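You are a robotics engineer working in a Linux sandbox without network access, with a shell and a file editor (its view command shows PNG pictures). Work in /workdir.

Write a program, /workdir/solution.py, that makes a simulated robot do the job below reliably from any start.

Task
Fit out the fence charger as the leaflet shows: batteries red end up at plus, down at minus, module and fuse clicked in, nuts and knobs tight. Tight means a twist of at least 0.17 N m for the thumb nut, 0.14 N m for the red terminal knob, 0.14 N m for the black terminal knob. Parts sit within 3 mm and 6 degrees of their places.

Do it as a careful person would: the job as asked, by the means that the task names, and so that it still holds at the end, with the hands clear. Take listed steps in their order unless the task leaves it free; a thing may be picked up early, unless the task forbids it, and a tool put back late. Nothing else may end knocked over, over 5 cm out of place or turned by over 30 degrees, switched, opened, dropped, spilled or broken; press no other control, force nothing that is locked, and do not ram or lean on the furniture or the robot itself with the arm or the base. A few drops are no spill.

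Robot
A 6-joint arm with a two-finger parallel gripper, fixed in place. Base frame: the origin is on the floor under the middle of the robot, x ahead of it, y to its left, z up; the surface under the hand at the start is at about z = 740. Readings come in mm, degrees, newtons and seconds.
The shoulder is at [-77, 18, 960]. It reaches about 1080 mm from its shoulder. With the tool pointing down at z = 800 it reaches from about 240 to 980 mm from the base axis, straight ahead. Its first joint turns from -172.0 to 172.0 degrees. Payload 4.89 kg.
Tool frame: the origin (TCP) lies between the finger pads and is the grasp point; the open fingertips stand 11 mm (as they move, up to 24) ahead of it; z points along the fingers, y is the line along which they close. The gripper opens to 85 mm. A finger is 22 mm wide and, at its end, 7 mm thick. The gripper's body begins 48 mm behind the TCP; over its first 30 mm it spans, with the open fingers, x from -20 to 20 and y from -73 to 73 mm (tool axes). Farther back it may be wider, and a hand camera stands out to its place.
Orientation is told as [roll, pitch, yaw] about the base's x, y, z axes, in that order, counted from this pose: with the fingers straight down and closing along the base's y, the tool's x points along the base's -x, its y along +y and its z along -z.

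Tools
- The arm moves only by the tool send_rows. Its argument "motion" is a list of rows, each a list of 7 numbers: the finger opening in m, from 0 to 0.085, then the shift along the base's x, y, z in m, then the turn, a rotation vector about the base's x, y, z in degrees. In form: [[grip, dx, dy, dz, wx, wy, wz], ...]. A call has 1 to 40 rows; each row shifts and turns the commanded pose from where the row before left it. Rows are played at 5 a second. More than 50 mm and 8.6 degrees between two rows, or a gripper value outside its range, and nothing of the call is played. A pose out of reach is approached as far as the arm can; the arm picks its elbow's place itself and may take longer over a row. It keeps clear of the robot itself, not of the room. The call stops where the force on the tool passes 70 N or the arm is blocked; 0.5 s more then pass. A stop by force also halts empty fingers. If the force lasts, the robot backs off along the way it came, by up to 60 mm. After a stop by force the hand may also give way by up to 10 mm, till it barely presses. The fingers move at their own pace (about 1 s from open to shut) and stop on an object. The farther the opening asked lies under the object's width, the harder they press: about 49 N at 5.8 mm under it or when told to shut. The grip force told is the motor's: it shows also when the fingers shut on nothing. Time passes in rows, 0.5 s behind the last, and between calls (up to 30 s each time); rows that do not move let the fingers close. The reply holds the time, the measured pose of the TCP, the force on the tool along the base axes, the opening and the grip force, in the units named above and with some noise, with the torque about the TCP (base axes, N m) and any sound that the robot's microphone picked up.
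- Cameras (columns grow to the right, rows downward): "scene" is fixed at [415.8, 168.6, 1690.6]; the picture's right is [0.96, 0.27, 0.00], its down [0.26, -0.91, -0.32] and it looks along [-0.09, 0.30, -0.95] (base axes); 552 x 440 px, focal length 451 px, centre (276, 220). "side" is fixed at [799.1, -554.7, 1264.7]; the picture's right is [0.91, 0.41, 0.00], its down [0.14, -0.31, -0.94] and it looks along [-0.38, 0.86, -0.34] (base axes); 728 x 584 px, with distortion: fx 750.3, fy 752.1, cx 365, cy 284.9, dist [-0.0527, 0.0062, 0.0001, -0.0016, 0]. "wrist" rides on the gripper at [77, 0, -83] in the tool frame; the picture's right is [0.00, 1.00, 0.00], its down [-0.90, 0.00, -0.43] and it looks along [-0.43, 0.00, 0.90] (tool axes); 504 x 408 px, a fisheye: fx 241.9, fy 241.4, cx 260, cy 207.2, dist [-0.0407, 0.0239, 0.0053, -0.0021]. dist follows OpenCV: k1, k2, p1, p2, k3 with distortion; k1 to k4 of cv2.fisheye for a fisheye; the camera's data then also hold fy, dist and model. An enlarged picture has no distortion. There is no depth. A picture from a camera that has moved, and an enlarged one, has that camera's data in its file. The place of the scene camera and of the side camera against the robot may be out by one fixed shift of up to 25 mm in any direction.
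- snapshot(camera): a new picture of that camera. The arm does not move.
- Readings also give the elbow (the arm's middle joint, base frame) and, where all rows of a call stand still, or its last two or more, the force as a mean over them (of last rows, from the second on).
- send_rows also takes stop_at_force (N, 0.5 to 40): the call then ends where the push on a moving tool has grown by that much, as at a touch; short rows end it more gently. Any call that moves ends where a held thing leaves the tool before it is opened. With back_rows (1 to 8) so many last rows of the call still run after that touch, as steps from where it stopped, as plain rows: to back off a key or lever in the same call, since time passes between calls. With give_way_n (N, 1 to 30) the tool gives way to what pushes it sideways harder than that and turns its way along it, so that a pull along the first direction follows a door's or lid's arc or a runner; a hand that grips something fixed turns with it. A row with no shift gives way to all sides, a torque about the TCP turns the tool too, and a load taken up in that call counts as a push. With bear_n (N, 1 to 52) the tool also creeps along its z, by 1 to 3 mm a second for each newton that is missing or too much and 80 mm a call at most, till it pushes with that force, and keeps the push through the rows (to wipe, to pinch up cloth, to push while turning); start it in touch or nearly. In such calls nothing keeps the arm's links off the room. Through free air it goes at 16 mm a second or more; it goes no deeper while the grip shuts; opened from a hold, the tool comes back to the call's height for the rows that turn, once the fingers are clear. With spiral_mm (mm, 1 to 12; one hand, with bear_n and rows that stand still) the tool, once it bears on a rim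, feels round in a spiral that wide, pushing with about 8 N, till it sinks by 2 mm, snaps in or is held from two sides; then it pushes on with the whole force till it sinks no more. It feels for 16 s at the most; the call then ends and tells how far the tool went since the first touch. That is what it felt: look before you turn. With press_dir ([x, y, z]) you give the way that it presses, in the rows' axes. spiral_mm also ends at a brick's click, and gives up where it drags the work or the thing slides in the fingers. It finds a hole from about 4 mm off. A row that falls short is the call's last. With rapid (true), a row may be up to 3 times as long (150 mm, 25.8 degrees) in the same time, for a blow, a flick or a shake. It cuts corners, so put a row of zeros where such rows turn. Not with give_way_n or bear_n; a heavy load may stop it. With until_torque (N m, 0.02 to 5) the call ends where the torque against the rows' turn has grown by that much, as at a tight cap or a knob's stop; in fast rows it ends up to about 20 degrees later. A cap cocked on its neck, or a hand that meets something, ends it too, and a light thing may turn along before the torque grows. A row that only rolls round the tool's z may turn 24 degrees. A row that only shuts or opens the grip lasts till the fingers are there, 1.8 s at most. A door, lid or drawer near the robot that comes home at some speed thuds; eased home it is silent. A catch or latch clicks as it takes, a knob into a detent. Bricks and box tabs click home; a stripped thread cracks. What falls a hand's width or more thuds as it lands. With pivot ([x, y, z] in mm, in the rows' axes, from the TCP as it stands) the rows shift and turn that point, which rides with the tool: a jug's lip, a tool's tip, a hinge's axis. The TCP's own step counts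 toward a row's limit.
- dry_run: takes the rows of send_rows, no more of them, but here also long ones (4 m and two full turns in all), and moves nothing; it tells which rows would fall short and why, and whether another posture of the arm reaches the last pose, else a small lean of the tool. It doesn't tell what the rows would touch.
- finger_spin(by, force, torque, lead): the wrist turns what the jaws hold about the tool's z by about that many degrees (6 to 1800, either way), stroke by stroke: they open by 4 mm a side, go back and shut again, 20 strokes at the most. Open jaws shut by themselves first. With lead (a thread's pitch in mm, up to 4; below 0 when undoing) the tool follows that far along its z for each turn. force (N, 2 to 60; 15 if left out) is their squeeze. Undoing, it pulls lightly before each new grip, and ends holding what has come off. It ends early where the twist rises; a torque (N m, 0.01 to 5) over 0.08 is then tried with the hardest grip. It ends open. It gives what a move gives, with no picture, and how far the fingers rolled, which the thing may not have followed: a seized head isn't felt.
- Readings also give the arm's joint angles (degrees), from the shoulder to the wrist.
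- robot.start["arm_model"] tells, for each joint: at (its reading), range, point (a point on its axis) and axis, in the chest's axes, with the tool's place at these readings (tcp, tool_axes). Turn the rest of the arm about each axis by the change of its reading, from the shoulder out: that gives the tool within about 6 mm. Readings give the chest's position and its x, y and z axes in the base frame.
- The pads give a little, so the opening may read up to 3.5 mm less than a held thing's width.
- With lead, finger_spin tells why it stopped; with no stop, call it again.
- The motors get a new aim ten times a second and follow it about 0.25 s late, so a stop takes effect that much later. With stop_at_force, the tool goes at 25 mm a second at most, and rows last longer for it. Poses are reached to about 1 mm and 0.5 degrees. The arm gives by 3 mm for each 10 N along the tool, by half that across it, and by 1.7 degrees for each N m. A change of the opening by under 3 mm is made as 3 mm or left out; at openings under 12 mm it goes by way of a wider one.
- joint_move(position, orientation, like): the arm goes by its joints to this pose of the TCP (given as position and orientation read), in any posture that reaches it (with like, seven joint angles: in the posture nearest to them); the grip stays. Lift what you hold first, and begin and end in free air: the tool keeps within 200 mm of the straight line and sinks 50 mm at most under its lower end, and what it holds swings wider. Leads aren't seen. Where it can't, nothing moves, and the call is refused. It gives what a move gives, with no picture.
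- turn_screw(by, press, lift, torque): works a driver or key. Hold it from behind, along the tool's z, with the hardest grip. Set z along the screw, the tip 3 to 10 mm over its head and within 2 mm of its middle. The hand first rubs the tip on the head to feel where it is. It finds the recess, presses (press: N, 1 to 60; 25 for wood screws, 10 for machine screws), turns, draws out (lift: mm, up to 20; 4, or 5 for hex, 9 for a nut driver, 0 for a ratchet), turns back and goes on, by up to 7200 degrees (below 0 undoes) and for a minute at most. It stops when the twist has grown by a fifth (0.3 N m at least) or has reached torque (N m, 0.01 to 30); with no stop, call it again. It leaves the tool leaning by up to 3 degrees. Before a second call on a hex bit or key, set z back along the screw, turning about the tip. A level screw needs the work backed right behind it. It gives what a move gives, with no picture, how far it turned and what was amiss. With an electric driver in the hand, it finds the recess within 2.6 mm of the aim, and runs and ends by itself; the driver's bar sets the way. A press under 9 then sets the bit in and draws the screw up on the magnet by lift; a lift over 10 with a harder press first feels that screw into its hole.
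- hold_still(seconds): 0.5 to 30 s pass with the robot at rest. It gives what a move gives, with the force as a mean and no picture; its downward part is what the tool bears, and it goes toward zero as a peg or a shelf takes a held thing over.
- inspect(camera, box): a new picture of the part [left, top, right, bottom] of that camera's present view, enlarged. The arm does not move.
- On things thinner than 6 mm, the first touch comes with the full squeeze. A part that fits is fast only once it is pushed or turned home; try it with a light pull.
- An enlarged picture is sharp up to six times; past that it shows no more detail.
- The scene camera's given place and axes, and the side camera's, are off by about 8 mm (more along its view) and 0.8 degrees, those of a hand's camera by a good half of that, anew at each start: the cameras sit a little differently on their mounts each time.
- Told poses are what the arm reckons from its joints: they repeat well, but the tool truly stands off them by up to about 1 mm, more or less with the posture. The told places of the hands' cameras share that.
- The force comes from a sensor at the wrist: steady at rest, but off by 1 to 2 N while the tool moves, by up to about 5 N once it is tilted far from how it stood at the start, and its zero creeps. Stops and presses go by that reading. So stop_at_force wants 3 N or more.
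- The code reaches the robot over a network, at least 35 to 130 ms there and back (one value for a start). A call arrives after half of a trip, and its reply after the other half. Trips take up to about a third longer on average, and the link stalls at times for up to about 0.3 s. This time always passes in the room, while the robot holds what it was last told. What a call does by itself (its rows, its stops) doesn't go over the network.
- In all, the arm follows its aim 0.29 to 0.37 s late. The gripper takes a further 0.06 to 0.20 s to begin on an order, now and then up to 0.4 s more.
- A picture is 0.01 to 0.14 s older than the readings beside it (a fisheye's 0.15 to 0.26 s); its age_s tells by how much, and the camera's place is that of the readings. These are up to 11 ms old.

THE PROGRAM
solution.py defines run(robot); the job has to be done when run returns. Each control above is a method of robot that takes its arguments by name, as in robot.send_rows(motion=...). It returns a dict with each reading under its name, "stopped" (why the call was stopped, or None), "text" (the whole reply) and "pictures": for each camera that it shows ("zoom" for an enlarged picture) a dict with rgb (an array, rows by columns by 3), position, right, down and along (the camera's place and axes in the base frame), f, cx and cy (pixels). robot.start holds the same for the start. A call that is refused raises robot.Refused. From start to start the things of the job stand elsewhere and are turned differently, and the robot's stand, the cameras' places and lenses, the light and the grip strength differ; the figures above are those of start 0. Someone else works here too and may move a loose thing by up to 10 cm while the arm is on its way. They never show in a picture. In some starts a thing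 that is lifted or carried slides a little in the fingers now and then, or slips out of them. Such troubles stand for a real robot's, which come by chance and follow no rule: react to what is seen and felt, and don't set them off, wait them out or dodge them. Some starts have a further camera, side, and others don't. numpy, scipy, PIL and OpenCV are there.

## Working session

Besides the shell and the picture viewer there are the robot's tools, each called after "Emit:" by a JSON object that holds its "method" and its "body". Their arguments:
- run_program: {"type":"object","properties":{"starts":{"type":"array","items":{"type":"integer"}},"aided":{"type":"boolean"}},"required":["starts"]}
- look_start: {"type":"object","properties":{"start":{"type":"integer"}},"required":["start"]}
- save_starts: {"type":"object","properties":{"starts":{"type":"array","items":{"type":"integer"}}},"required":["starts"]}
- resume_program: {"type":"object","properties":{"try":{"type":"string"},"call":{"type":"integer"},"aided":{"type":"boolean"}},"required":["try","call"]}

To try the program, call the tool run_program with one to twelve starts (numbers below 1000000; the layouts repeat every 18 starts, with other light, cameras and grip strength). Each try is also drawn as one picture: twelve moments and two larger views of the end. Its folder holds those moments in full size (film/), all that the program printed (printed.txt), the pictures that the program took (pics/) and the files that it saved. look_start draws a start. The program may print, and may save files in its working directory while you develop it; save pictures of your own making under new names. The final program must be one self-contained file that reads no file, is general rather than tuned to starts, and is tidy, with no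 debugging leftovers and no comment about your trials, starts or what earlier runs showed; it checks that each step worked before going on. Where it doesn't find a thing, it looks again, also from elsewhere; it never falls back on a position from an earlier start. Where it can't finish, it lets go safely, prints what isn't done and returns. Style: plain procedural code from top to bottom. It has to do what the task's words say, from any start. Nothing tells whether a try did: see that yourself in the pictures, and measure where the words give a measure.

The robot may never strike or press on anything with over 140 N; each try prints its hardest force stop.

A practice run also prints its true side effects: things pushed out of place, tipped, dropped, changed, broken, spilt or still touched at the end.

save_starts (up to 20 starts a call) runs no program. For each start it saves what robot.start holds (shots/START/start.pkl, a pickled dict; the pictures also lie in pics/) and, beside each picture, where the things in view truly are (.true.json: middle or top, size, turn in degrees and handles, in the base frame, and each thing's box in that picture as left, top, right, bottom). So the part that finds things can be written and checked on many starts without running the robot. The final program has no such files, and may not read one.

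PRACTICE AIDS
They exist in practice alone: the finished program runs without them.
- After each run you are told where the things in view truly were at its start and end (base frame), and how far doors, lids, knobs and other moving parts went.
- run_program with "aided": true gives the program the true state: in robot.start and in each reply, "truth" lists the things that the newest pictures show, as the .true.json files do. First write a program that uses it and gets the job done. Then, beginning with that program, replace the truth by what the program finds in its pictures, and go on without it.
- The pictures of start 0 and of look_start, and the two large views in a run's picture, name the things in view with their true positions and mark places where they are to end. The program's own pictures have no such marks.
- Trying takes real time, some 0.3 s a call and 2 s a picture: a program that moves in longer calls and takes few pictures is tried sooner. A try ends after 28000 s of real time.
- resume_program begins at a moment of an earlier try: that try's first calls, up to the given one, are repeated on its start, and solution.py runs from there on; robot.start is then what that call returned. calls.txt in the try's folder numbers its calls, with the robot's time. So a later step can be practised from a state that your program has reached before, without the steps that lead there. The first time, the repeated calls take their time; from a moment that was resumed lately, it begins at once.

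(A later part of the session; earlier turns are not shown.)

```bash
cd /workdir && sed -n 1,420p p2.py
```

```text
# ------------------------------------------------------------------ the hand, the arm and the room they need
# The spin is the angle of the arm's last joint; at 0 the camera is on the robot's side of the hand.

DOWN = turn(180 * Y)
GRIP_AHEAD = 18.3  # from the TCP to where the tool's axis crosses that of a gripped part
HOVER = 55.
MOST_SPIN = 163.
PALM = block(42, 80, -100, -48)
HAND_BALLS = np.array(
    [(0, y, z, 25) for y in (-20, 0, 20) for z in (-70, -88)] + [(0, 0, z, 46) for z in range(-125, -280, -25)]
    + [(81, 0, -97, 24), (55, 0, -105, 18)] + [(-44, y, z, 20) for y in (-10, 10) for z in (-92, -112)], float)


def tip_of(gap):
    return 57 * np.sqrt(1 - ((gap / 2 - 6.2) / 57) ** 2) - 33


@functools.lru_cache
def finger_pieces(gap):
    """Points that fill the convex pieces of both fingers, in the tool's frame."""
    half, tip = gap / 2, tip_of(gap)
    ends = [((11, half, half + 7.5, tip), (11, half, half + 7.5, tip - 6), 2),
            ((11, half, half + 14, tip - 6), (11, half, half + 14, tip - 34), 6),
            ((13, half, half + 16, tip - 34), (21, half, half + 32, tip - 47), 3),
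            ((21, half, half + 32, tip - 47), (22, 20, 73, -85), 6)]
    return [np.array([(x, side * y, z) for wide, inner, outer, z in np.linspace(near, far, count)
                      for x in np.linspace(-wide, wide, 5) for y in np.linspace(inner, outer, 3)])
            for side in (-1, 1) for near, far, count in ends]


def arm_frame(position, direction):
    """The wrist's middle, the normal of the arm's plane, and the tool's x at no spin."""
    wrist = position - 242 * direction
    reach = (wrist - W['shoulder'])[:2]
    normal = towards(heading(reach) + 90 - np.degrees(np.arcsin(134 / max(norm(reach), 135))))
    across = np.cross(normal, direction)
    return wrist, normal, across / norm(across)


def oriented(position, x, z):
    pose = shift(position)
    pose[:3, :3] = np.c_[x / norm(x), np.cross(z, x) / norm(x), z]
    return pose


def stance(position, direction, spin):
    return oriented(position, turn(spin * direction)[:3, :3] @ arm_frame(position, direction)[2], direction)


def spin_of(tool):
    x, _, z, position = tool[:3].T
    across = arm_frame(position, z)[2]
    return np.degrees(np.arctan2(np.cross(across, x) @ z, across @ x))


def arm_at(tool):
    """Balls that fill the wrist and the forearm, and by how much the arm stays within reach and off its own stand."""
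    wrist, normal, across = arm_frame(tool[:3, 3], tool[:3, 2])
    end = wrist + 100 * across - 127 * normal
    ahead = np.cross(normal, Z)
    out, up = (end - W['shoulder']) @ ahead, end[2] - W['shoulder'][2]
    span = np.hypot(out, up)
    rise = np.arctan2(up, out) + np.arccos(min(1., (425 ** 2 + span ** 2 - 392 ** 2) / (850 * span)))
    elbow = W['shoulder'] + 425 * (np.cos(rise) * ahead + np.sin(rise) * Z)
    middles = np.vstack([np.linspace(wrist, wrist + 120 * across, 4), np.linspace(end + 127 * normal, end, 4),
                         np.linspace(end, elbow, 8)])
    margin = min(803 - span, out - 160 + .65 * min(up, 0), 425 * np.cos(rise) + 95)
    return np.c_[middles, np.full(len(middles), 50)], margin


def bound(pose, points, is_round=False):
    """A box, or a cylinder about z, round points given in that pose."""
    low, high = points.min(0), points.max(0)
    return inv(pose @ shift((low + high) / 2)), (high - low) / 2, is_round


def bounds_of(kind, pose):
    return [bound(pose, piece['points'], kind in ROUND or len(piece['points']) == 72) for piece in solids_of(kind)]


def obstacles(but=None):
    """What the hand must keep clear of. Beyond both ends of the kit anything may stand."""
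    things = [('case', W['case'])] + fitted_parts() + [(t['kind'], t['pose']) for t in W['things'] if t is not but]
    bounds = [b for kind, pose in things for b in bounds_of(kind, pose)] + W['cells']
    bounds.append(bound(W['leaflet'] @ turn(-29 * X), block(428, 70, 0, 308, y=33)))
    bounds.append(bound(W['leaflet'], block(428, 100, 0, 170, y=150)))
    for end, side in zip(W['ends'], (-1, 1)):
        bounds.append(bound(W['bench'], block(400, 800, 0, 232, x=end + side * 310)))
    bounds.append(bound(raised(W['bench'], W['table'] - W['bench'][2, 3]), block(4000, 4000, -500, 0)))
    return [np.array(column) for column in zip(*bounds)]


def distances(points, bounds):
    """From each bound to each point; below 0 inside."""
    inverses, halves, is_round = bounds
    q = abs(points @ inverses[:, :3, :3].transpose(0, 2, 1) + inverses[:, None, :3, 3])
    q[is_round, :, 0], q[is_round, :, 1] = np.hypot(q[is_round, :, 0], q[is_round, :, 1]), 0
    q -= halves[:, None]
    return norm(np.maximum(q, 0), axis=2) + np.minimum(q.max(2), 0)


def clearance(tool, gap, bounds, load=None, least_margin=0.):
    """The least distance of hand, arm and load from the bounds, up to 30."""
    arm, margin = arm_at(tool)
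    if margin < least_margin:
        return -99.
    balls = np.vstack([np.c_[apply(tool, HAND_BALLS[:, :3]), HAND_BALLS[:, 3]], arm])
    points = apply(tool, np.vstack(finger_pieces(round(gap)) + ([] if load is None else [load])))
    middle = points.mean(0)
    near = distances(middle[None], bounds)[:, 0] < norm(points - middle, axis=1).max() + 30
    return min((distances(balls[:, :3], bounds) - balls[:, 3]).min(),
               distances(points, [column[near] for column in bounds]).min(initial=30.))


def tightness(tool, width, opening, bounds):
    """The cost of going straight down to a pose, and of working the fingers there; endless if they do not fit."""
    if clearance(tool, width, bounds) < .7 or clearance(tool, opening, bounds) < .7:
        return np.inf
    room = min(clearance(raised(tool, height), opening, bounds) for height in (5, 18, 36, HOVER))
    return max(0., 12 / room - 2) if room > 1.2 else np.inf


def awkwardness(tool):
    """The cost of the hand's lean and spin, endless past their limits, and of earlier trouble in this pose."""
    back, inwards = -tool[:3, 2], W['shoulder'] - tool[:3, 3]
    lean, aside = np.degrees(np.arccos(np.clip(back[2], -1, 1))), abs(wrap(heading(back) - heading(inwards)))
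    if lean > 73 or (lean > 32 and aside > 100):
        return np.inf
    spin = abs(spin_of(tool))
    if spin > MOST_SPIN:
        return np.inf
    troubles = sum((abs(tool - other) < [.2, .2, .2, 15]).all() for other in W['troubles'])
    return spin / 200 + lean / 45 * (aside / 60) ** 2 + 4 * troubles


def cheapest(options, judge):
    """The option whose own cost and judged cost are least together, or None."""
    best = None
    for option in sorted(options, key=lambda option: option['cost']):
        if option['cost'] >= (best['cost'] if best else np.inf):
            break
        cost = option['cost'] + judge(option)
        if cost < (best['cost'] if best else np.inf):
            best = dict(option, cost=cost)
    return best


# ------------------------------------------------------------------ moving

STILL = np.zeros(6)


def note(reply):
    W['tool'] = shift(reply['position']) @ DOWN
    W['tool'][:3, :3] = Rotation.from_euler('xyz', reply['orientation'], degrees=True).as_matrix() @ DOWN[:3, :3]
    W['gap'], W['squeeze'] = reply['finger_gap'], reply['grip_force']
    W['force'] = np.array(reply.get('mean force', reply['wrist_force']))
    W['twist'] = reply['wrist_torque'][2]
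    W['heard'] += str(reply.get('heard', ''))
    return reply


def send(steps, **options):
    """Plays twists as rows; gives the reason if they were stopped or fell short."""
    for first in range(0, len(steps), 40):
        rows = [[W['opening'] / 1000, *map(float, step[:3] / 1000), *map(float, step[3:])]
                for step in steps[first:first + 40]]
        reply = note(W['robot'].send_rows(motion=rows, **options))
        stopped = reply['stopped'] or next((name for name in reply if name.startswith('out of reach')), None)
        if W['held'] and ('left the tool' in (stopped or '') or W['gap'] < W['held']['width'] - 4.5):
            kind, W['held'] = W['held']['kind'], None
            raise RuntimeError(f'the {kind} slipped out of the fingers')
        if stopped:
            return stopped
    return None


def jaws(opening, pause=0):
    W['opening'] = float(np.clip(opening, 0, 85))
    for _ in range(3):
        send([STILL] * (1 + pause))
        if abs(W['gap'] - W['opening']) < 2 or (W['gap'] > W['opening'] and W['squeeze'] > 10):
            break


def steps_along(poses):
    return [twist_between(a, b) for a, b in zip(poses, poses[1:])]


def line(a, b, stride=42.):
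    """Poses one row apart from a to b, between which the last joint turns evenly."""
    first, last = (np.r_[pose[:3, 3], pose[:3, 2], spin_of(pose)] for pose in (a, b))
    count = max(1, norm(last[:3] - first[:3]) / stride, norm(twist_between(a, b)[3:]) / 8.2)
    while True:
        poses = [stance(s[:3], s[3:6] / norm(s[3:6]), s[6]) for s in np.linspace(first, last, int(np.ceil(count)) + 1)]
        widest = max(norm(step[3:]) for step in steps_along(poses))
        if widest < 8.4:
            return poses
        count = np.ceil(count) * widest / 8.2


def move(goal, stride=42., pause=0, **options):
    return send(steps_along(line(W['tool'], goal, stride)) + [STILL] * pause, **options)


def settle(goal):
    """A short free move that ends exactly at the goal."""
    for _ in range(3):
        miss = twist_between(W['tool'], goal)
        if norm(miss[:3]) < .6 and norm(miss[3:]) < .3:
            break
        if move(goal, 20., pause=1):
            raise RuntimeError('the hand was held up')


def lower(depth, force=4., stride=1.5):
    """Goes straight down, but no farther than to a touch. True if there was one."""
    count = max(1, int(np.ceil(depth / stride)))
    return bool(send([np.r_[-depth / count * Z, 0, 0, 0]] * count + [STILL] * 2, stop_at_force=force))


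def height_over(pose):
    return W['tool'][2, 3] - pose[2, 3]


def ease(zero):
    """Gives way to the force on the hand till the reading is back at its zero."""
    for _ in range(4):
        force, along = W['force'] - zero, W['tool'][:3, 2]
        if norm(force) < 2:
            break
        send([np.r_[.14 * (force + (force @ along) * along), 0, 0, 0], STILL, STILL])


def load_points():
    held = W['held']
    return held and np.vstack(corners_at([(held['kind'], inv(held['hold']))]))[::3]


def travel(goal, opening=None):
    """Goes to a pose by the shortest clear way, lifting the hand and drawing it in as need be."""
    start, bounds, load = W['tool'], obstacles(), load_points()
    if opening is not None:
        W['opening'] = float(opening)
    gaps = {W['gap']} if W['held'] else {W['gap'], W['opening']}
    least_margin = min(0., arm_at(start)[1], arm_at(goal)[1]) - 2

    def room(pose):
        return min(clearance(pose, gap, bounds, load, least_margin) for gap in gaps)

    def via(pose, height, inwards):
        place = pose[:3, 3] + inwards * towards(heading(W['shoulder'] - pose[:3, 3]))
        return stance(np.r_[place[:2], max(place[2], W['table'] + height)], pose[:3, 2], spin_of(pose))

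    wanted = min(22., room(start) - 1, room(goal) - 1)
    ways = [[start, goal]] + [[start, via(start, height, inwards), via(goal, height, inwards), goal]
                              for height in (130, 170, 220, 290, 370) for inwards in (0, 70, 160)]
    best, best_room = None, min(wanted, 2.)
    for way in ways:
        poses = [start] + [pose for a, b in zip(way, way[1:]) if norm(twist_between(a, b)) > .01
                           for pose in line(a, b, 24. if W['held'] else 42.)[1:]]
        halves = [nudged(a, step / 2) for a, step in zip(poses, steps_along(poses))]
        least = wanted
        for pose in halves + poses:
            least = min(least, room(pose))
            if least < best_room:
                break
        else:
            best, best_room = poses, least
            if least >= wanted:
                break
    if best is None:
        raise RuntimeError('there is no clear way for the hand')
    if send(steps_along(best) + [STILL] * 2):
        reached = np.argmin([norm(twist_between(pose, W['tool'])) for pose in best])
        for pose in best[:reached + 1][::-1]:
            move(pose)
        raise RuntimeError('the hand was held up on its way')


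def withdraw(height=HOVER):
    move(raised(W['tool'], height), 20., pause=2)


# ------------------------------------------------------------------ looking

def hand_view(points, least_half=42.):
    """An enlarged picture from the hand camera that takes in these points."""
    lens = W['lens']
    c = apply(inv(W['tool'] @ W['camera'] @ W['mount']), points)
    off = np.maximum(norm(c[:, :2], axis=1), 1e-6)
    pixels = [lens['cx'], lens['cy']] + c[:, :2] * (lens['f'] * np.arctan2(off, c[:, 2]) / off)[:, None]
    half = np.clip(np.ptp(pixels, axis=0).max() / 2 + 10, least_half, max(least_half, 140))
    middle = np.clip((pixels.min(0) + pixels.max(0)) / 2, half, np.array(lens['rgb'].shape[1::-1]) - half)
    reply = W['robot'].inspect(camera='wrist', box=[int(edge) for edge in (*(middle - half), *(middle + half))])
    view = view_of(reply['pictures']['zoom'], True)
    view['hand'] = [apply(W['tool'], points) for points in finger_pieces(round(W['gap'])) + [PALM]]
    view['screens'] = [planes_of(points) for points in view['hand']]
    return view


def look_at(target, distance, swing=0., slant=13., half=110.):
    """A view of a point, slanted from the vertical and swung round from the robot's side, or as near as can be."""
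    options = []
    for farther, steeper, round_by in itertools.product((0, 50, 110, 170), (0, 12, 25), (0, 30, -30, 60, -60)):
        facing = turn((heading(target - W['shoulder']) - 11 + swing + round_by) * Z)
        eye = target + (facing @ turn(-(slant + steeper) * Y))[:3, 2] * (distance + farther)
        tool = facing @ turn((13 - slant - steeper) * Y) @ DOWN
        tool[:3, 3] = eye - apply(tool, W['camera'][:3, 3])
        if abs(spin_of(tool)) < MOST_SPIN:
            options.append(dict(tool=tool, cost=farther / 60 + steeper / 12 + abs(round_by) / 40))
    bounds, load = obstacles(), load_points()
    best = cheapest(options, lambda option: 0 if clearance(option['tool'], 85, bounds, load) > 20 else np.inf)
    if best is None:
        return None
    travel(best['tool'], None if W['held'] else 85)
    return hand_view(target[None], half)


def set_case(pose):
    """Keeps the case's pose, and a frame under it whose y points away from the robot."""
    W['case'] = pose
    away = np.sign(pose[:3, 1] @ (pose[:3, 3] - W['shoulder']))
    return raised(pose @ turn(90 * (1 - away) * Z), -CASE_HEIGHT)


def search_places():
    reach = np.mean([norm((W['tool'][:3, 3] - W['shoulder'])[:2]), 750])
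    ahead = heading(W['tool'][:3, 3] - W['shoulder'])
    return [np.r_[(W['shoulder'] + reach * towards(ahead + by))[:2], W['table']] for by in (0, -35, 35, -70, 70, -105)]


def find_case():
    """Finds the case, first roughly with the fixed camera, then with the hand camera."""
    middle, _, area = green_patch(view_of(W['robot'].snapshot(camera='scene')['pictures']['scene'], False))
    for place in [middle] * int(area > 12000) + search_places():
        for _ in range(2):
            view = look_at(place, 470, half=135)
            pose, support = case_in(view) if view else (None, 0.)
            if support > .5:
                W['bench'] = set_case(pose)
                W['leaflet'] = W['bench'] @ shift(70 * Y)
                return
            place, _, area = green_patch(view) if view else (None, 0., 0.)
            if area < 3000:
                break
    raise RuntimeError('the case is not to be seen')


def press_point(point, most_depth):
    """Touches a point from above with the shut fingertips; gives the force read just before."""
    bounds = obstacles()
    options = [dict(tool=stance(point + tip_of(0) * Z, -Z, spin), cost=abs(spin - spin_of(W['tool'])) / 200)
               for spin in range(-150, 151, 15)]
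    best = cheapest(options, lambda option: tightness(raised(option['tool'], 4), 0, 0, bounds))
    if best is None:
        raise RuntimeError('there is no room to press')
    travel(raised(best['tool'], 30), 0)
    settle(raised(best['tool'], 7))
    zero = W['force']
    lower(7 + most_depth, stride=1.)
    return zero


def calibrate():
    """Measures the case and the hand camera's seat from four sides and by a touch, and reads the signs."""
    for _ in range(3):
        sides = (340, 0, 0), (330, 95, 6), (330, -95, 6), (300, 0, 35)
        views = [look_at(W['case'][:3, 3], *side, half=130) for side in sides]
        views = [view for view in views if view]
        pose, support = reconcile(views), 0.
        for reach in (5., 3., 3.):
            pose, support = refine('case', pose, views, UPRIGHT_MOVES, reach, calibrate=True)
        signs = [sign for sign in (plus_bores(view, pose) for view in views) if sign]
        if support > .7 and signs and signs.count(signs[0]) == len(signs):
            W['table'] = pose[2, 3] - CASE_HEIGHT
            W['bench'] = set_case(pose)
            W['leaflet'] = W['bench'] @ shift(70 * Y)
            find_leaflet()
            press_point(apply(pose, [94, -3, 0]), 6)
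            error = height_over(pose) - tip_of(0)
            withdraw()
            print('calibrated', support, 'touch error', error)  # dbg
            if abs(error) < 5:
                W['table'] += error
                W['leaflet'] = raised(W['leaflet'], error)
                W['bench'] = set_case(refine('case', raised(pose, error), views, ON_TABLE, 3., calibrate=True)[0])
                W['plus'] = signs[0]
                return
        W['mount'] = np.eye(4)
        find_case()
    raise RuntimeError('the case could not be measured')


def find_leaflet():
    """Finds the leaflet's stand; till then it is taken to be right behind the case."""
    for swing, distance in ((0, 520), (-30, 560), (30, 560)):
        view = look_at(apply(W['bench'], 130 * Y), distance, swing, 30, 140)
        if view:
            poses = [W['bench'] @ shift(150 * Y) @ turn(yaw * Z) for yaw in np.arange(-35, 36, 2.5)]
            pose, score = best_match('leaflet', poses, view, 200, planes_at([('case', W['case'])]), 6.)
            print('leaflet', score)  # dbg
            if score > .55:
                W['leaflet'] = pose
                return


def over_case():
    """The bodies that may hide parts of the case."""
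    held = W['held']
    return planes_at(fitted_parts() + ([(held['kind'], W['tool'] @ inv(held['hold']))] if held else []))


def track_case(view):
    """Follows the case's small shifts; False if the view does not show it where it was."""
    level = raised(W['case'], W['table'] + CASE_HEIGHT - W['case'][2, 3])
    pose, support = refine('case', level, [view], UPRIGHT_MOVES * [[.1], [.1], [.1], [.03]], 3., over_case())
    print('  case', twist_between(W['case'], pose).round(2), round(support, 2))  # dbg
```

```bash
cd /workdir && sed -n 420,800p p2.py
```

```text
    print('  case', twist_between(W['case'], pose).round(2), round(support, 2))  # dbg
    if support > .6:
        W['case'] = pose
    return support > .6


def refind_case(first_swing=0):
    """Looks at the case from above and finds it anew if it has been moved; gives the view."""
    for swing in (first_swing, 80, -60):
        view = look_at(W['case'][:3, 3], 380, swing, half=130)
        if view is None:
            continue
        if not track_case(view):
            poses = [W['case'] @ turn(yaw * Z) for yaw in range(-45, 46, 3)]
            pose, score = best_match('case', poses, view, 130, over_case(), 6.)
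            print('  case moved', twist_between(W['case'], pose).round(2), round(score, 2))  # dbg
            if score < .5:
                continue
            W['case'] = pose
            track_case(view)
        return view
    raise RuntimeError('the case is not to be seen')


def place_of(thing):
    return middle_of(thing['kind'], thing['pose'])


def along_bench(thing):
    return apply(inv(W['bench']), place_of(thing))[0]


def among_the_kit(thing):
    return W['ends'][0] - 30 < along_bench(thing) < W['ends'][1] + 30


def on_case(thing):
    return place_of(thing)[2] > W['case'][2, 3]


def from_tray(thing):
    return min((norm(place_of(thing) - spot) for spot in W['tray']), default=np.inf)


def forget(things):
    W['things'] = [thing for thing in W['things'] if not any(thing is other for other in things)]


def take_in(view):
    """Brings the list of loose things, and that of the bare spots on the table, up to date from a view."""
    found, shown = things_in(view)
    plain = cv2.erode(np.uint8(shown), np.ones((31, 31), np.uint8), borderValue=0)

    def in_plain_sight(thing):
        return sample(plain, project(view, place_of(thing))[None, None])[0, 0] > 0

    things = [dict(thing, view=view) for thing in found]
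    for old in W['things']:
        same = [new for new in things if new['kind'] == old['kind'] and norm(place_of(new) - place_of(old)) < 25]
        pose, score = best_match(old['kind'], [old['pose']], view, 4, planes_at([('case', W['case'])]))
        if in_plain_sight(old) and any(new['score'] > score - .01 for new in same):
            continue
        things = [new for new in things if not any(new is other for other in same)]
        if score > LEAST_SCORE[old['kind']] + (-.08 if in_plain_sight(old) else .1):
            things.append(dict(old, pose=pose, score=score, view=view))
        elif not in_plain_sight(old):
            things.append(old)
    W['things'] = []
    for thing in sorted(things, key=lambda t: (list(PATCHES).index(t['kind']), -t['score'])):
        place = place_of(thing)
        if thing['kind'] == 'holder':
            spare = any(t['kind'] == 'holder' for t in W['things']) or from_tray(thing) < 90
        else:
            spare = any((planes @ np.r_[place, 1]).max() < 4 for t in W['things']
                        for planes in planes_at([(t['kind'], t['pose'])]))
        likely = among_the_kit(thing) or thing['score'] > LEAST_SCORE[thing['kind']]
        if likely and not spare and norm(place - W['case'][:3, 3]) < 700:
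            W['things'].append(thing)
    for thing in W['things']:
        if thing['kind'] == 'battery' and not W['fitted'] and from_tray(thing) > 40:
            W['tray'].append(place_of(thing))
            cell = shift(apply(thing['pose'], 30 * Z) * [1, 1, 0]) @ turn(heading(thing['pose'][:3, 0]) * Z)
            W['cells'].append(bound(raised(cell, W['table']), block(76, 96, 0, 6)))
    spots = apply(W['bench'], level_grid(-200 * Y, 320, 40).reshape(-1, 3))
    pixels = project(view, spots[:, None] + level_grid(np.zeros(3), 60, 10).reshape(-1, 3))
    bare = (sample(colour_map(view, 'wood'), pixels) > .5).mean(1) > .97
    for number in np.flatnonzero(in_frame(view, pixels).all(1)):
        W['bare'][number] = spots[number] if bare[number] else None


SURVEY = [(300, -60), (0, -90), (-300, -30), (150, 110), (-150, -280), (200, -300), (480, -200), (480, 100),
          (-450, -220), (-450, 130), (-150, 130)]


def survey(places, swing=0.):
    for x, y in places:
        view = look_at(apply(W['bench'], [x, y, 0]), 460, swing)
        if view:
            take_in(view)
    spread = [along_bench(t) for t in W['things'] if t['kind'] in ('battery', 'cover') and t['score'] > .7]
    W['ends'] = [min([W['ends'][0]] + spread), max([W['ends'][1]] + spread)]


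def survey_case(kind, view):
    """Lists any part of this kind that has come to lie on the case or on its cover."""
    tops = [(W['case'], block(300, 124, 0, 10), fitted_parts())]
    for name, pose in fitted_parts():
        if name == 'cover':
            tops.append((raised(pose, 26.5), block(172, 92, 0, 10), [p for p in fitted_parts() if p[0] != 'cover']))
    for pose, top, parts in tops:
        allowed = covered(view, [apply(pose, top)]) & ~covered(view, view['hand'] + corners_at(parts))
        for pixel in patches(view, kind, allowed):
            rest, score = identify(kind, view, pixel, pose[2, 3], planes_at(parts))
            known = any(t['kind'] == kind and norm(place_of(t) - middle_of(kind, rest)) < 20 for t in W['things'])
            if score > LEAST_SCORE[kind] - .1 and not known:
                W['things'].append(dict(kind=kind, pose=rest, score=score, view=view))


def examine(thing):
    """Measures a part from three sides, since it may lie on or lean against something. None if it is not there."""
    kind, place = thing['kind'], place_of(thing)
    views = [look_at(place, 230, *side, 50 + size_of(kind) / 2) for side in ((-80, 30), (80, 30), (0, 18))]
    views = [view for view in views if view]
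    if len(views) < 2:
        return thing if thing['view'] and thing['score'] > LEAST_SCORE[kind] and among_the_kit(thing) else None
    apart = [(t['kind'], t['pose']) for t in W['things'] if t['kind'] == 'holder' or norm(place_of(t) - place) > 40]
    pose, score = fit_freely(kind, thing['pose'], views, planes_at([('case', W['case'])] + fitted_parts() + apart))
    print('  examined', kind, middle_of(kind, pose).round(1), pose[2, :3].round(2), round(score, 2), 'was', place.round(1), thing['pose'][2, :3].round(2), round(thing['score'], 2))  # dbg
    place, lowest = middle_of(kind, pose), np.vstack(corners_at([(kind, pose)]))[:, 2].min()
    if among_the_kit(thing):
        real = score > LEAST_SCORE[kind] - (.08 if on_case(thing) else .14)
    else:  # out there, other things of like colour may stand
        real = score > LEAST_SCORE[kind] + .03 and lowest < W['table'] + 4
    if not real or any(norm(middle_of(*part) - place) < 12 for part in fitted_parts()):
        return None
    if kind in ROUND:
        pose = oriented(pose[:3, 3], np.cross(pose[:3, 2], Z), pose[:3, 2])
    forget([t for t in W['things'] if t['kind'] != 'holder' and norm(place_of(t) - place) < 18] or [thing])
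    W['things'].append(dict(kind=kind, pose=pose, score=score, view=views[-1]))
    return W['things'][-1]


def confirmed(kind, swing, dismissed):
    """The handiest known part of this kind that a closer look still shows, or None."""
    def merit(thing):
        place = place_of(thing)
        troubles = sum(norm(place - other[:3, 3]) < 35 for other in W['troubles'])
        nearness = .3 * on_case(thing) + .3 * among_the_kit(thing) - norm(place - W['shoulder']) / 2e3
        return thing['score'] + nearness - .15 * troubles

    for _ in range(6):
        guesses = [t for t in W['things'] if t['kind'] == kind and all(norm(place_of(t) - d) > 15 for d in dismissed)]
        if not guesses:
            break
        guess = max(guesses, key=merit)
        view = look_at(place_of(guess), 290, swing)
        if view:
            take_in(view)
        seen = [t for t in W['things'] if t['kind'] == kind and view and t['view'] is view
                and norm(place_of(t) - place_of(guess)) < 60]
        nearest = thing = min(seen, key=lambda t: norm(place_of(t) - place_of(guess)), default=None)
        if kind == W['astray'] or (thing and (thing['score'] < LEAST_SCORE[kind] + .08 or not among_the_kit(thing))):
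            thing = examine(thing or guess)
        if thing:
            W['ends'] = [min(W['ends'][0], along_bench(thing)), max(W['ends'][1], along_bench(thing))]
            forget([t for t in W['things'] if on_case(t) and t is not thing])
            return thing
        dismissed.append(place_of(guess))
        forget([guess, nearest])
    return None


def find(kind):
    """A loose part of this kind. If none is known, the table and the case are searched, from two sides."""
    for swing in ((0, 40, -40)[len(W['troubles']) % 3], 55):
        dismissed = []
        for place in ['known'] + SURVEY[:3] + ['case'] + SURVEY[3:]:
            if place == 'case':
                W['astray'] = kind
                survey_case(kind, refind_case(swing))
            elif place != 'known':
                survey([place], swing)
            thing = confirmed(kind, swing, dismissed)
            if thing:
                return thing
    raise LookupError(f'no loose {kind} is to be seen')


def height_on(kind, seat, view):
    """How far over its seat a part stands in a view; None if it is not there."""
    if view is None:
        return None
    others = planes_at([('case', W['case'])] + [(k, W['case'] @ s) for k, s in W['fitted'] if s is not seat])
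    poses = [raised(W['case'] @ seat, height) for height in np.arange(0, ENTRY[kind] + 3, 2.)]
    pose, score = best_match(kind, poses, view, 0, others, freedoms=FREE[:3] * [[.03], [.03], [1]])
    height = pose[2, 3] - poses[0][2, 3]
    print('  seen', kind, 'height', round(height, 1), 'score', round(score, 2))  # dbg
    return height if score > (LEAST_SCORE[kind] if kind in THREADED else .4) else None


# ------------------------------------------------------------------ choosing grips

def open_seats(kind):
    if kind == 'battery':
        seats = [shift([*bore, -BORE_DEPTH]) if plus else shift([*bore, BATTERY_LENGTH - BORE_DEPTH]) @ UPTURNED
                 for bore, plus in zip(BORES, W['plus'])]
    else:
        seats = SEATS[kind]
    return [seat for seat in seats if not any(k == kind and norm(s[:2, 3] - seat[:2, 3]) < 1 for k, s in W['fitted'])]


def turns_of(kind):
    """The turns about its own axis after which a part is the same."""
    return [turn(angle * Z) for angle in range(0, 360, 15 if kind in ROUND else 180)]


def grips_on(kind, pose, bounds):
    """The ways in which the hand can take a part in this pose, easiest first."""
    (thin, wide), heights = GRIPS[kind]
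    axis, corners = pose[:3, 2], np.vstack(corners_at([(kind, pose)]))
    standing = abs(axis[2]) > .7
    leans = [45 if kind == 'battery' or axis[2] < .9 else 25] if standing else [35, 45, 55] + [70] * (kind == 'fuse')
    leans = [0] + leans + [-lean for lean in leans]
    if kind in ROUND:
        closings = [(pose[:3, :3] @ towards(angle), thin, leans) for angle in range(0, 180, 15)]
        closings = closings if standing else [min(closings, key=lambda closing: abs(closing[0][2]))]
    else:
        closings = [(pose[:3, 1], thin, leans), (pose[:3, 0], wide, leans)]
    closings.append((axis, length_of(kind), (0, 30, -30)))
    grips = []
    for (closing, width, leans), sign in itertools.product(closings, (1, -1)):
        for lean in leans if width and abs(closing[2]) < .4 else ():
            up = (Z - closing[2] * closing) / norm(closing[:2])
            z = turn(lean * closing)[:3, :3] @ -up
            height = width / 2 if closing is axis else heights[int(z @ axis > -.5) + int(z @ axis > .5)]
            if kind in THREADED and .4 < abs(z @ axis) < .87:  # a leaning finger must not reach past the far end
                height = 13.5 if z @ axis < 0 else length_of(kind) - 13.5
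            tool = oriented(pose[:3, 3] + height * axis - GRIP_AHEAD * z, np.cross(sign * closing, z), z)
            lowest = (apply(tool, finger_pieces(round(width))[0]) @ up).min()
            least_lift = max(0., (corners @ up).min() + 1.5 - lowest)
            overlap = (corners @ up).max() - lowest - least_lift
            lifts = [0] + [lift for lift in (1.5, 4, 9) if overlap > 5 + 1.5 * lift]
            cost = awkwardness(tool) + 2 * (closing is axis) + 3 * (0 < abs(lean) < 35) + 10 * abs(closing[2])
            options = [dict(tool=shift((least_lift + lift) * up + aside * np.cross(closing, up)) @ tool,
                            cost=cost + lift / 2 + abs(aside) + (16 - spare) / 8 + 4 * (spare < 8),
                            opening=width + spare)
                       for spare in (16, 11, 8, 5) for lift in lifts for aside in (0, 6, -6)]
            grip = cheapest(options, lambda option: tightness(option['tool'], width, option['opening'], bounds))
            if grip:
                grips.append(dict(grip, width=width, hold=inv(pose) @ grip['tool'], kind=kind, origin=pose))
    return sorted(grips, key=lambda grip: grip['cost'])


def placing_for(grip, bounds, spares=(6,)):
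    """The best open seat for a gripped part, with how far short of it and how wide the hand is to let go."""
    kind, options = grip['kind'], []
    for seat, own_turn in itertools.product(open_seats(kind), turns_of(kind)):
        tool = W['case'] @ seat @ own_turn @ grip['hold']
        cost = awkwardness(tool)
        if kind == 'battery':  # far bores first, so that no battery stands in the way of the next
            cost += (900 - norm(apply(W['case'], seat[:3, 3] * [1, 1, 0]) - W['shoulder'])) / 40
        for short, spare in itertools.product(SHORT_OF_SEAT[kind], spares):
            options.append(dict(seat=seat @ own_turn, short=short, spare=spare, tool=raised(tool, short),
                                cost=cost + short / (1 if kind in PLUGS else 6) + 6 - spare))
    return cheapest(options, lambda o: tightness(o['tool'], grip['width'], grip['width'] + o['spare'], bounds))


def grip_for_seat(grips, bounds):
    """The best of the easiest few grips that take a part straight to a seat, or None."""
    placings = ((grip, placing_for(grip, bounds)) for grip in grips)
    plans = itertools.islice(((grip['cost'] + way['cost'], grip) for grip, way in placings if way), 3)
    return min(plans, key=lambda plan: plan[0], default=(0, None))[1]


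def rests_for(kind, bounds):
    """Poses in which a part may be set down to be taken anew, handiest first."""
    if kind == 'fuse':
        yield from W['case'] @ FUSE_ON_COVER
    spots = [spot for spot in W['bare'].values() if spot is not None
             and np.sort(distances(spot[None] + 10 * Z, bounds)[:, 0])[1] > 65]
    spots.sort(key=lambda spot: norm(spot - W['bench'][:3, 3]) + 2 * abs(norm((spot - W['shoulder'])[:2]) - 560))
    for (orientation, height, period), spot in itertools.product(SET_DOWN[kind], spots[:24:3]):
        for yaw in (0, 180, 30, -30, 150, -150, 60, -60, 120, -120) if period else (0,):
            rest = turn((heading(W['shoulder'] - spot) + 90 + yaw) * Z) @ orientation
            yield shift(spot + height * Z - middle_of(kind, rest) * [1, 1, 0]) @ rest


def ways_to_set_down(kind, grips, bounds):
    """For each resting pose that can be reached, the best grip and the pose that it gives the part."""
    for pose in rests_for(kind, bounds):
        options = [dict(grip=grip, pose=pose @ own_turn, tool=raised(pose @ own_turn @ grip['hold'], 1.5))
                   for grip in grips for own_turn in turns_of(kind)]
        options = [dict(option, cost=option['grip']['cost'] + awkwardness(option['tool']))
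                   for option in options if abs(option['tool'][2, 1]) < .1]
        best = cheapest(options, lambda o: tightness(o['tool'], o['grip']['width'], o['grip']['width'] + 9, bounds))
        if best:
            yield best['grip'], best['pose']


def plan_for(thing, choosy):
    """A grip that takes a part straight to a seat, or else a grip and a better place from which to take it."""
    kind, bounds = thing['kind'], obstacles(but=thing)
    grips = grips_on(kind, thing['pose'], bounds)
    direct = grip_for_seat(grips, bounds)
    poor = direct and (direct['cost'] > grips[0]['cost'] + 4 if kind in PLUGS else direct['hold'][2, 2] > -.8)
    if direct and not (poor and choosy):
        return direct, None
    plans = [(direct, None)] if direct else []
    for grip, rest in ways_to_set_down(kind, grips, bounds):
        askew = (nudged(rest, by * FREE[5]) for by in (-5, 5))
        if all(grip_for_seat(grips_on(kind, pose, bounds), bounds) for pose in askew):
            return grip, rest
        plans.append((grip, rest))
    if not plans:
        W['troubles'].append(shift(place_of(thing)))
        raise RuntimeError(f'there is no room to grip the {kind}')
    return plans[0]


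# ------------------------------------------------------------------ handling parts

def pick_up(thing, grip):
    kind, W['aim'] = thing['kind'], grip['tool']
    travel(raised(grip['tool'], HOVER), grip['opening'])
    view = hand_view(np.vstack(corners_at([(kind, thing['pose'])])), 55)
    others = planes_at([('case', W['case'])] + [(t['kind'], t['pose']) for t in W['things'] if t is not thing])
    pose, score = best_match(kind, [thing['pose']], view, 6, others)
    print('  close look', twist_between(thing['pose'], pose).round(1), round(score, 2))  # dbg
    if score < LEAST_SCORE[kind] - .1:
        raise RuntimeError(f'the {kind} is no longer where it was')
    if not right_way_up(kind, pose, view) and kind != W['astray']:
        raise RuntimeError(f'the {kind} lies another way than it seemed')
    if kind == 'battery' or grip['tool'][2, 2] > -.87:  # one slanted view cannot tell height from distance
        joint, support = refine(kind, pose, [view, thing['view']], UPRIGHT_MOVES, 3., others)
        pose = joint if support > .55 else pose
    thing['pose'], tool = pose, pose @ grip['hold']
    moved = norm(tool[:3, 3] - grip['tool'][:3, 3]) > 2
    if moved and tightness(tool, grip['width'], grip['opening'], obstacles(but=thing)) == np.inf:
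        raise RuntimeError(f'the {kind} has to be taken another way')
    settle(raised(tool, 36))
    touched = lower(32, 5., 4.)
    if not touched:
        settle(raised(tool, 4))
        touched = lower(4, 4., 1.)
    if touched and height_over(tool) > 2.5:
        raise RuntimeError(f'something is in the way of the fingers at the {kind}')
    if touched:
        move(raised(W['tool'], 1.5), pause=1)
    hold = inv(pose) @ W['tool']
    hold = hold @ shift((inv(hold) - inv(grip['hold']))[1, 3] * Y)  # the fingers centre the part
    jaws(grip['width'] - 9, pause=2)
    print('  gripped', kind, 'gap', W['gap'], 'force', W['force'].round(1), 'touched', touched)  # dbg
    if abs(W['gap'] - grip['width'] + .5) > 3.5:
        jaws(grip['opening'])
        raise RuntimeError(f'the fingers did not get hold of the {kind}')
    forget([thing])
    W['held'] = dict(grip, hold=hold, origin=pose)
    if send([3 * FREE[2]] * 3, stop_at_force=25.):
        move(tool, pause=1)
        let_go(grip['opening'] - grip['width'])
        raise RuntimeError(f'the {kind} is held fast')
    send([12 * FREE[2]] * 4)


def measure_hold():
    """Measures how the held part sits between the fingers. The farther it has slid, the plainer that must show."""
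    held = W['held']
    kind, expected = held['kind'], W['tool'] @ inv(held['hold'])
    x, y, z = W['tool'][:3, :3].T
    pinch, none = apply(W['tool'], GRIP_AHEAD * Z), np.zeros(3)
    view = hand_view(np.vstack(corners_at([(kind, expected)])))
    freedoms = np.array([np.r_[.15 * x, none], np.r_[.15 * z, none], np.r_[.05 * y, none],
                         np.r_[.2 * np.radians(np.cross(y, expected[:3, 3] - pinch)), .2 * y], np.r_[none, .05 * z]])
    fits = [refine(kind, expected, [view], freedoms * [[.3], [.15], [1], [.05], [.3]], 1.5),
            refine(kind, expected, [view], freedoms, 2.5)]
    for angles in ([0], range(-40, 41, 5)):
        poses = [shift(pinch) @ turn(angle * y) @ shift(-pinch) @ expected for angle in angles]
        pose = best_match(kind, poses, view, 12, margin=1.8, plane=W['tool'] @ ON_SIDE, freedoms=freedoms)[0]
        fits.append(refine(kind, pose, [view], freedoms, 1.5))

    def merit(pose, support):
```

```bash
cd /workdir && sed -n 800,1132p p2.py
```

```text
    def merit(pose, support):
        slide, tilt = middle_of(kind, pose) - middle_of(kind, expected), twist_between(expected, pose)[3:]
        return support + match(kind, pose, view, 1.8, none[None])[0] - .04 * norm(slide) - .02 * norm(tilt)

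    pose, support = max(fits, key=lambda fit: merit(*fit))
    print('  hold', (inv(W['tool']) @ pose)[:3, 3].round(1) - inv(held['hold'])[:3, 3].round(1), (W['tool'][:3, :3].T @ twist_between(expected, pose)[3:]).round(1), round(support, 2), [k for k, f in enumerate(fits) if f[0] is pose])  # dbg
    if support > .4:
        held['hold'] = inv(pose) @ W['tool']


def let_go(spare):
    width, W['held'] = W['held']['width'], None
    jaws(width + spare, pause=1)


def set_down(pose):
    """Sets the held part down in this pose."""
    kind = W['held']['kind']
    travel(raised(pose @ W['held']['hold'], HOVER))
    measure_hold()
    settle(raised(pose @ W['held']['hold'], 14))
    zero = W['force']
    lower(17)
    ease(zero)
    let_go(9)
    withdraw()
    W['things'].append(dict(kind=kind, pose=pose, score=1.2, view=None))


def line_up():
    """Carries the held part over an open seat and measures both there; gives the placing."""
    kind, case_checked = W['held']['kind'], False
    for _ in range(5):
        placing = placing_for(W['held'], obstacles(), (6, 4, 3))
        if placing is None:
            raise RuntimeError(f'the {kind} cannot reach its seat in this grip')
        W['aim'], seated = placing['tool'], W['case'] @ placing['seat']
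        above = raised(seated @ W['held']['hold'], ENTRY[kind] + 45)
        aside = -125 * W['bench'][:3, 1] * (kind == 'cover')  # the cover would hide the case
        travel(shift(aside) @ above)
        around = level_grid(np.r_[seated[:2, 3], W['case'][2, 3]], 70, 140).reshape(-1, 3)
        if not track_case(hand_view(around)) and not case_checked:
            refind_case()
            case_checked = True
            continue
        if aside.any():
            travel(above)
        before = W['held']['hold']
        measure_hold()
        change = twist_between(before, W['held']['hold'])
        if norm(change[:3]) < 5 and norm(change[3:]) < 6:
            return placing
    raise RuntimeError(f'the {kind} does not sit still in the fingers')


def push(force, zero, most_depth):
    """Pushes down step by step to a click, a force or a depth; gives how far it went on after it first bore."""
    start, bearing = W['tool'], None
    for _ in range(18):
        pressure = W['force'][2] - zero[2]
        if bearing is None and pressure > 3:
            bearing = W['tool']
        if 'snap' in W['heard'] or pressure > force or -height_over(start) > most_depth:
            break
        send([-1.1 * FREE[2]] * 2 + [STILL] * 2)
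        print('    push', round(-height_over(start), 1), (W['force'] - zero).round(1), W['heard'])  # dbg
    advance = -height_over(start if bearing is None else bearing)
    ease(zero)
    return advance


# Where a part is tried, as distance and direction from the seat's middle, and with which multiple of the usual push.
TRIALS = ([(0, 0, 1)] + [(1.5, angle, 1) for angle in (90, 270, 0, 180)] + [(0, 0, 1.8)]
          + [(2.1, angle, 1.3) for angle in range(45, 360, 90)] + [(3.2, angle, 1.3) for angle in range(0, 360, 45)])


def feel_in(placing):
    """Lowers the held part into or onto its seat. Where it lands on the rim, it is tried round about."""
    kind, entry = W['held']['kind'], ENTRY[W['held']['kind']]
    for number, (radius, angle, harder) in enumerate(TRIALS):
        goal = W['case'] @ shift(radius * towards(angle)) @ placing['seat'] @ W['held']['hold']
        settle(raised(goal, entry + 3.5))
        zero = W['force']
        lower(entry + 3.5 - placing['short'], 4.5 * (1 if kind in PLUGS else harder))
        inside = height_over(goal) < entry - (6 if kind in THREADED else 3)
        if kind in PLUGS and not inside:  # a socket resists from its mouth on, but gives way
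            inside = push(15 * harder, zero, 4.5) > 2.2
        print('  try', number, 'in by', round(entry - height_over(goal), 1), inside, 'force', (W['force'] - zero).round(1), 'off', twist_between(goal, W['tool'])[:2].round(1), W['heard'])  # dbg
        if inside:
            return goal, zero
        move(raised(W['tool'], 6), pause=2)
        if number % 3 == 0:
            measure_hold()
    raise RuntimeError(f'the {kind} does not go onto its seat')


def put_in():
    """Takes the held part to a seat and lets it go there; gives the seat."""
    kind, placing = W['held']['kind'], line_up()
    W['heard'] = ''
    goal, zero = feel_in(placing)
    if kind in PLUGS:
        push(46., zero, height_over(goal) - (placing['short'] or -3))
    elif kind not in THREADED:
        for _ in range(3):
            left = height_over(goal) - placing['short']
            if left > 1.5:
                ease(zero)
                lower(left, 8.)
                print('  again', round(height_over(goal) - placing['short'], 1), (W['force'] - zero).round(1))  # dbg
    ease(zero)
    let_go(placing['spare'])
    if kind not in THREADED:
        withdraw()
    return placing['seat']


# ------------------------------------------------------------------ making parts fast

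def press_home(kind, seat, height):
    """Presses on a part's top with the fingertips; gives how far over its seat it then is."""
    seated = W['case'] @ seat
    top = np.vstack(corners_at([(kind, seated)]))[:, 2].max()
    zero = press_point(np.r_[seated[:2, 3], top + height], height + 4)
    push(25. if kind == 'cover' else 50., zero, height + 4)
    left = W['tool'][2, 3] - tip_of(0) - top
    withdraw()
    print('  pressed', kind, round(left, 1), W['heard'])  # dbg
    return left


def roll(angle, step=24., **options):
    count = int(np.ceil(abs(angle) / step))
    return send([np.r_[0, 0, 0, angle / count * W['tool'][:3, 2]]] * count + [STILL], **options)


def tighten(kind, first, last):
    """Turns on in small steps with the hardest grip; gives the greatest twist reached."""
    width, wanted = GRIPS[kind][0][0], LEAST_TWIST[kind] + .11
    if spin_of(W['tool']) > last - 70:
        roll(max(first, last - 90) - spin_of(W['tool']))
    rest = np.mean([note(W['robot'].hold_still(seconds=.5))['wrist_torque'][2] for _ in range(2)])
    jaws(width - 9, pause=1)
    twists = [0.]
    while max(twists) < wanted and max(twists[-6:]) + (len(twists) < 7) > .06 and spin_of(W['tool']) < last - 3:
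        roll(5. if twists[-1] < .15 else 2.5)
        twists.append(W['twist'] - rest)
        print('    tighten', round(spin_of(W['tool']), 1), round(twists[-1], 3), W['gap'], W['heard'])  # dbg
        if sum(twist > wanted - .05 for twist in twists) > 3:
            break
    jaws(width + 8, pause=1)
    return max(twists)


def screw_home(kind, seat):
    """Runs a nut or knob down its thread, stroke by stroke, and tightens it. False if that fails."""
    width = GRIPS[kind][0][0]
    place = (W['case'] @ seat)[:3, 3] + ((3.5 if kind == 'nut' else 6.) + tip_of(width)) * Z
    bounds = obstacles()
    free = [spin for spin in range(-160, 161, 10) if clearance(stance(place, -Z, spin), width + 9, bounds) > 2.5]
    arc = max(np.split(free, np.flatnonzero(np.diff(free) > 10) + 1), key=len)
    if len(arc) < 5:
        raise RuntimeError(f'there is no room to turn the {kind}')
    first, last = arc[0] + 4, arc[-1] - 4
    W['opening'] = width + 9.
    if W['tool'][2, 2] > -.99 or norm(W['tool'][:3, 3] - place) > 20 or not first <= spin_of(W['tool']) <= last:
        withdraw(40)
        travel(stance(place + 45 * Z, -Z, first))
    settle(stance(np.r_[place[:2], W['tool'][2, 3]], -Z, spin_of(W['tool'])))
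    if lower(W['tool'][2, 3] - place[2], 5., 4.):
        withdraw()
        return False
    turned = 0.  # dbg
    for _ in range(int(3600 / (last - first)) + 2):
        if spin_of(W['tool']) > first + 5:
            roll(first - spin_of(W['tool']))
        if norm(W['tool'][:3, 3] - place) > 1.3:
            settle(stance(place, -Z, spin_of(W['tool'])))
        zero, rest, begun = W['force'], W['twist'], spin_of(W['tool'])  # dbg
        jaws(width - 5)
        if W['squeeze'] < 10 or W['gap'] < width - 3.5:
            break
        stopped = roll(last - spin_of(W['tool']), until_torque=.1)
        turned += spin_of(W['tool']) - begun  # dbg
        print('  stroke', round(turned), 'twist', round(W['twist'] - rest, 3), 'force', (W['force'] - zero).round(1), 'gap', W['gap'], (stopped or '')[:40], W['heard'])  # dbg
        jaws(width + 8)
        twist = tighten(kind, first, last) if 'torque' in (stopped or '') else 0.
        if twist > LEAST_TWIST[kind] + .06:
            print('  screwed', kind, round(turned))  # dbg
            print(f'The {kind} is tightened to {twist:.2f} N m.')
            withdraw()
            return True
    jaws(width + 8)
    withdraw()
    return False


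def height_seen(kind, seat):
    """How far over its seat a part stands; looked at from more sides unless it is plainly home. None if it is gone."""
    corners = np.vstack(corners_at([(kind, W['case'] @ seat)]))
    heights = [height_on(kind, seat, hand_view(corners, 60))]
    for swing in (0, 60, -60):
        if heights[-1] is None or (heights[-1] > 2.5 and kind in THREADED):
            heights.append(height_on(kind, seat, look_at(corners.mean(0), 220, swing, 25, 70)))
    return min((height for height in heights if height is not None), default=None)


def make_fast(kind, seat):
    """Sees to it that a part which was let go at its seat is home. False if it is not there."""
    if kind in PLUGS and 'snap' in W['heard']:
        return True
    tight = kind in THREADED and screw_home(kind, seat)
    height = height_seen(kind, seat)
    if height is None:
        return tight
    if kind in PLUGS or (height > 2.5 and kind not in THREADED):
        height = press_home(kind, seat, ENTRY[kind] if kind in PLUGS else height)
    if kind in THREADED and (height > 2.5 or not tight):
        raise RuntimeError(f'the {kind} is not screwed home')
    return -5 < height <= 2.5 or (kind in PLUGS and 'snap' in W['heard'])


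# ------------------------------------------------------------------ the job

ORDER = ['battery'] * 6 + ['cover', 'nut', 'nut', 'module', 'fuse', 'red knob', 'black knob']


def missing():
    kinds = list(ORDER)
    for kind, _ in W['fitted']:
        kinds.remove(kind)
    return kinds


def free_the_hand():
    """Lifts the hand clear and puts a held part back where it came from."""
    if W['tool'][2, 3] < W['table'] + 150:
        if not W['held'] and W['opening'] < W['gap'] - 2:
            jaws(W['gap'] + 8)
        withdraw()
    if W['held']:
        set_down(W['held']['origin'])


def fetch(kind):
    """Gets a part of this kind into the hand, in a grip that takes it to a seat."""
    for moves in range(5):
        thing = find(kind)
        grip, rest = plan_for(thing, choosy=moves < (1 if kind in PLUGS else 3 if kind in THREADED else 0))
        print(kind, 'at', place_of(thing).round(), round(thing['score'], 2), 'grip', grip['width'], grip['opening'], round(grip['cost'], 1), 'lean', round(np.degrees(np.arccos(min(1, -grip['tool'][2, 2])))), 'rest', rest is not None)  # dbg
        pick_up(thing, grip)
        if rest is None:
            return
        W['aim'] = rest @ grip['hold']
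        set_down(rest)
    raise RuntimeError(f'the {kind} cannot be taken in a fitting grip')


def fit(kind):
    """Fits one part of this kind, starting afresh whenever something goes amiss."""
    seat = None
    if W['astray'] != kind:
        W['astray'] = None
    for attempt in range(14):
        W['aim'] = None
        try:
            if attempt:
                spot = apply(inv(W['bench']), W['tool'][:3, 3])[:2]
                free_the_hand()
                view = refind_case()
                if seat is None and kind == 'battery':  # it may have dropped right into a bore
                    seat = next((s for s in open_seats(kind) if height_on(kind, s, view) is not None), None)
                if seat is None:
                    survey_case(kind, view)
                    survey([spot])
            if seat is None:
                fetch(kind)
                seat = put_in()
            if make_fast(kind, seat):
                W['fitted'].append((kind, seat))
                print('fitted', kind)  # dbg
                return
            seat = None
            raise RuntimeError(f'the {kind} is not on its seat')
        except (RuntimeError, ValueError, W['robot'].Refused) as trouble:
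            print(f'Trying again: {trouble}.')
            W['troubles'] += [W['aim']] * (W['aim'] is not None)
            W['astray'] = kind
    raise LookupError(f'the {kind} could not be fitted')


def review_batteries():
    """Strikes from the list any battery that is not seen in its bore the right way up."""
    doubtful = [seat for _, seat in W['fitted']]
    for swing in (0, 60, -60):
        if doubtful:
            view = look_at(apply(W['case'], SEATS['cover'][0][:3, 3]), 260, swing, 10, 100)
            doubtful = [seat for seat in doubtful if height_on('battery', seat, view) is None]
    W['fitted'] = [(kind, seat) for kind, seat in W['fitted'] if not any(seat is other for other in doubtful)]


def begin(robot):
    W.clear()
    W.update(robot=robot, mount=np.eye(4), table=740., wood=np.float32([.39, -.44, 4.5]), heard='', held=None,
             things=[], fitted=[], cells=[], troubles=[], aim=None, astray=None, tray=[], bare={}, ends=[-300., 300.],
             lens=robot.start['pictures']['wrist'],
             shoulder=np.array(robot.start['chest position']) + robot.start['arm_model']['point'][0])
    note(robot.start)
    W['opening'] = min(85., W['gap'])
    W['camera'] = inv(W['tool']) @ view_of(W['lens'], True)['told']
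    W['case'] = W['bench'] = W['leaflet'] = shift(-1000 * Z)


def run(robot):
    begin(robot)
    try:
        find_case()
        calibrate()
        survey(SURVEY[:3])
        for _ in range(2 * len(ORDER)):
            if missing()[:1] == ['cover']:
                review_batteries()
            if missing():
                fit(missing()[0])
    except (RuntimeError, ValueError, LookupError, robot.Refused) as trouble:
        print(f'Stopped: {trouble}.')
    try:
        free_the_hand()
        if W['case'][2, 3] > 0:
            look_at(W['case'][:3, 3], 380)
    except (RuntimeError, ValueError, robot.Refused) as trouble:
        print(f'The hand stays where it is: {trouble}.')
    print('Not done: ' + ', '.join(missing()) if missing() else 'Done: the fence charger is fitted out.')
```

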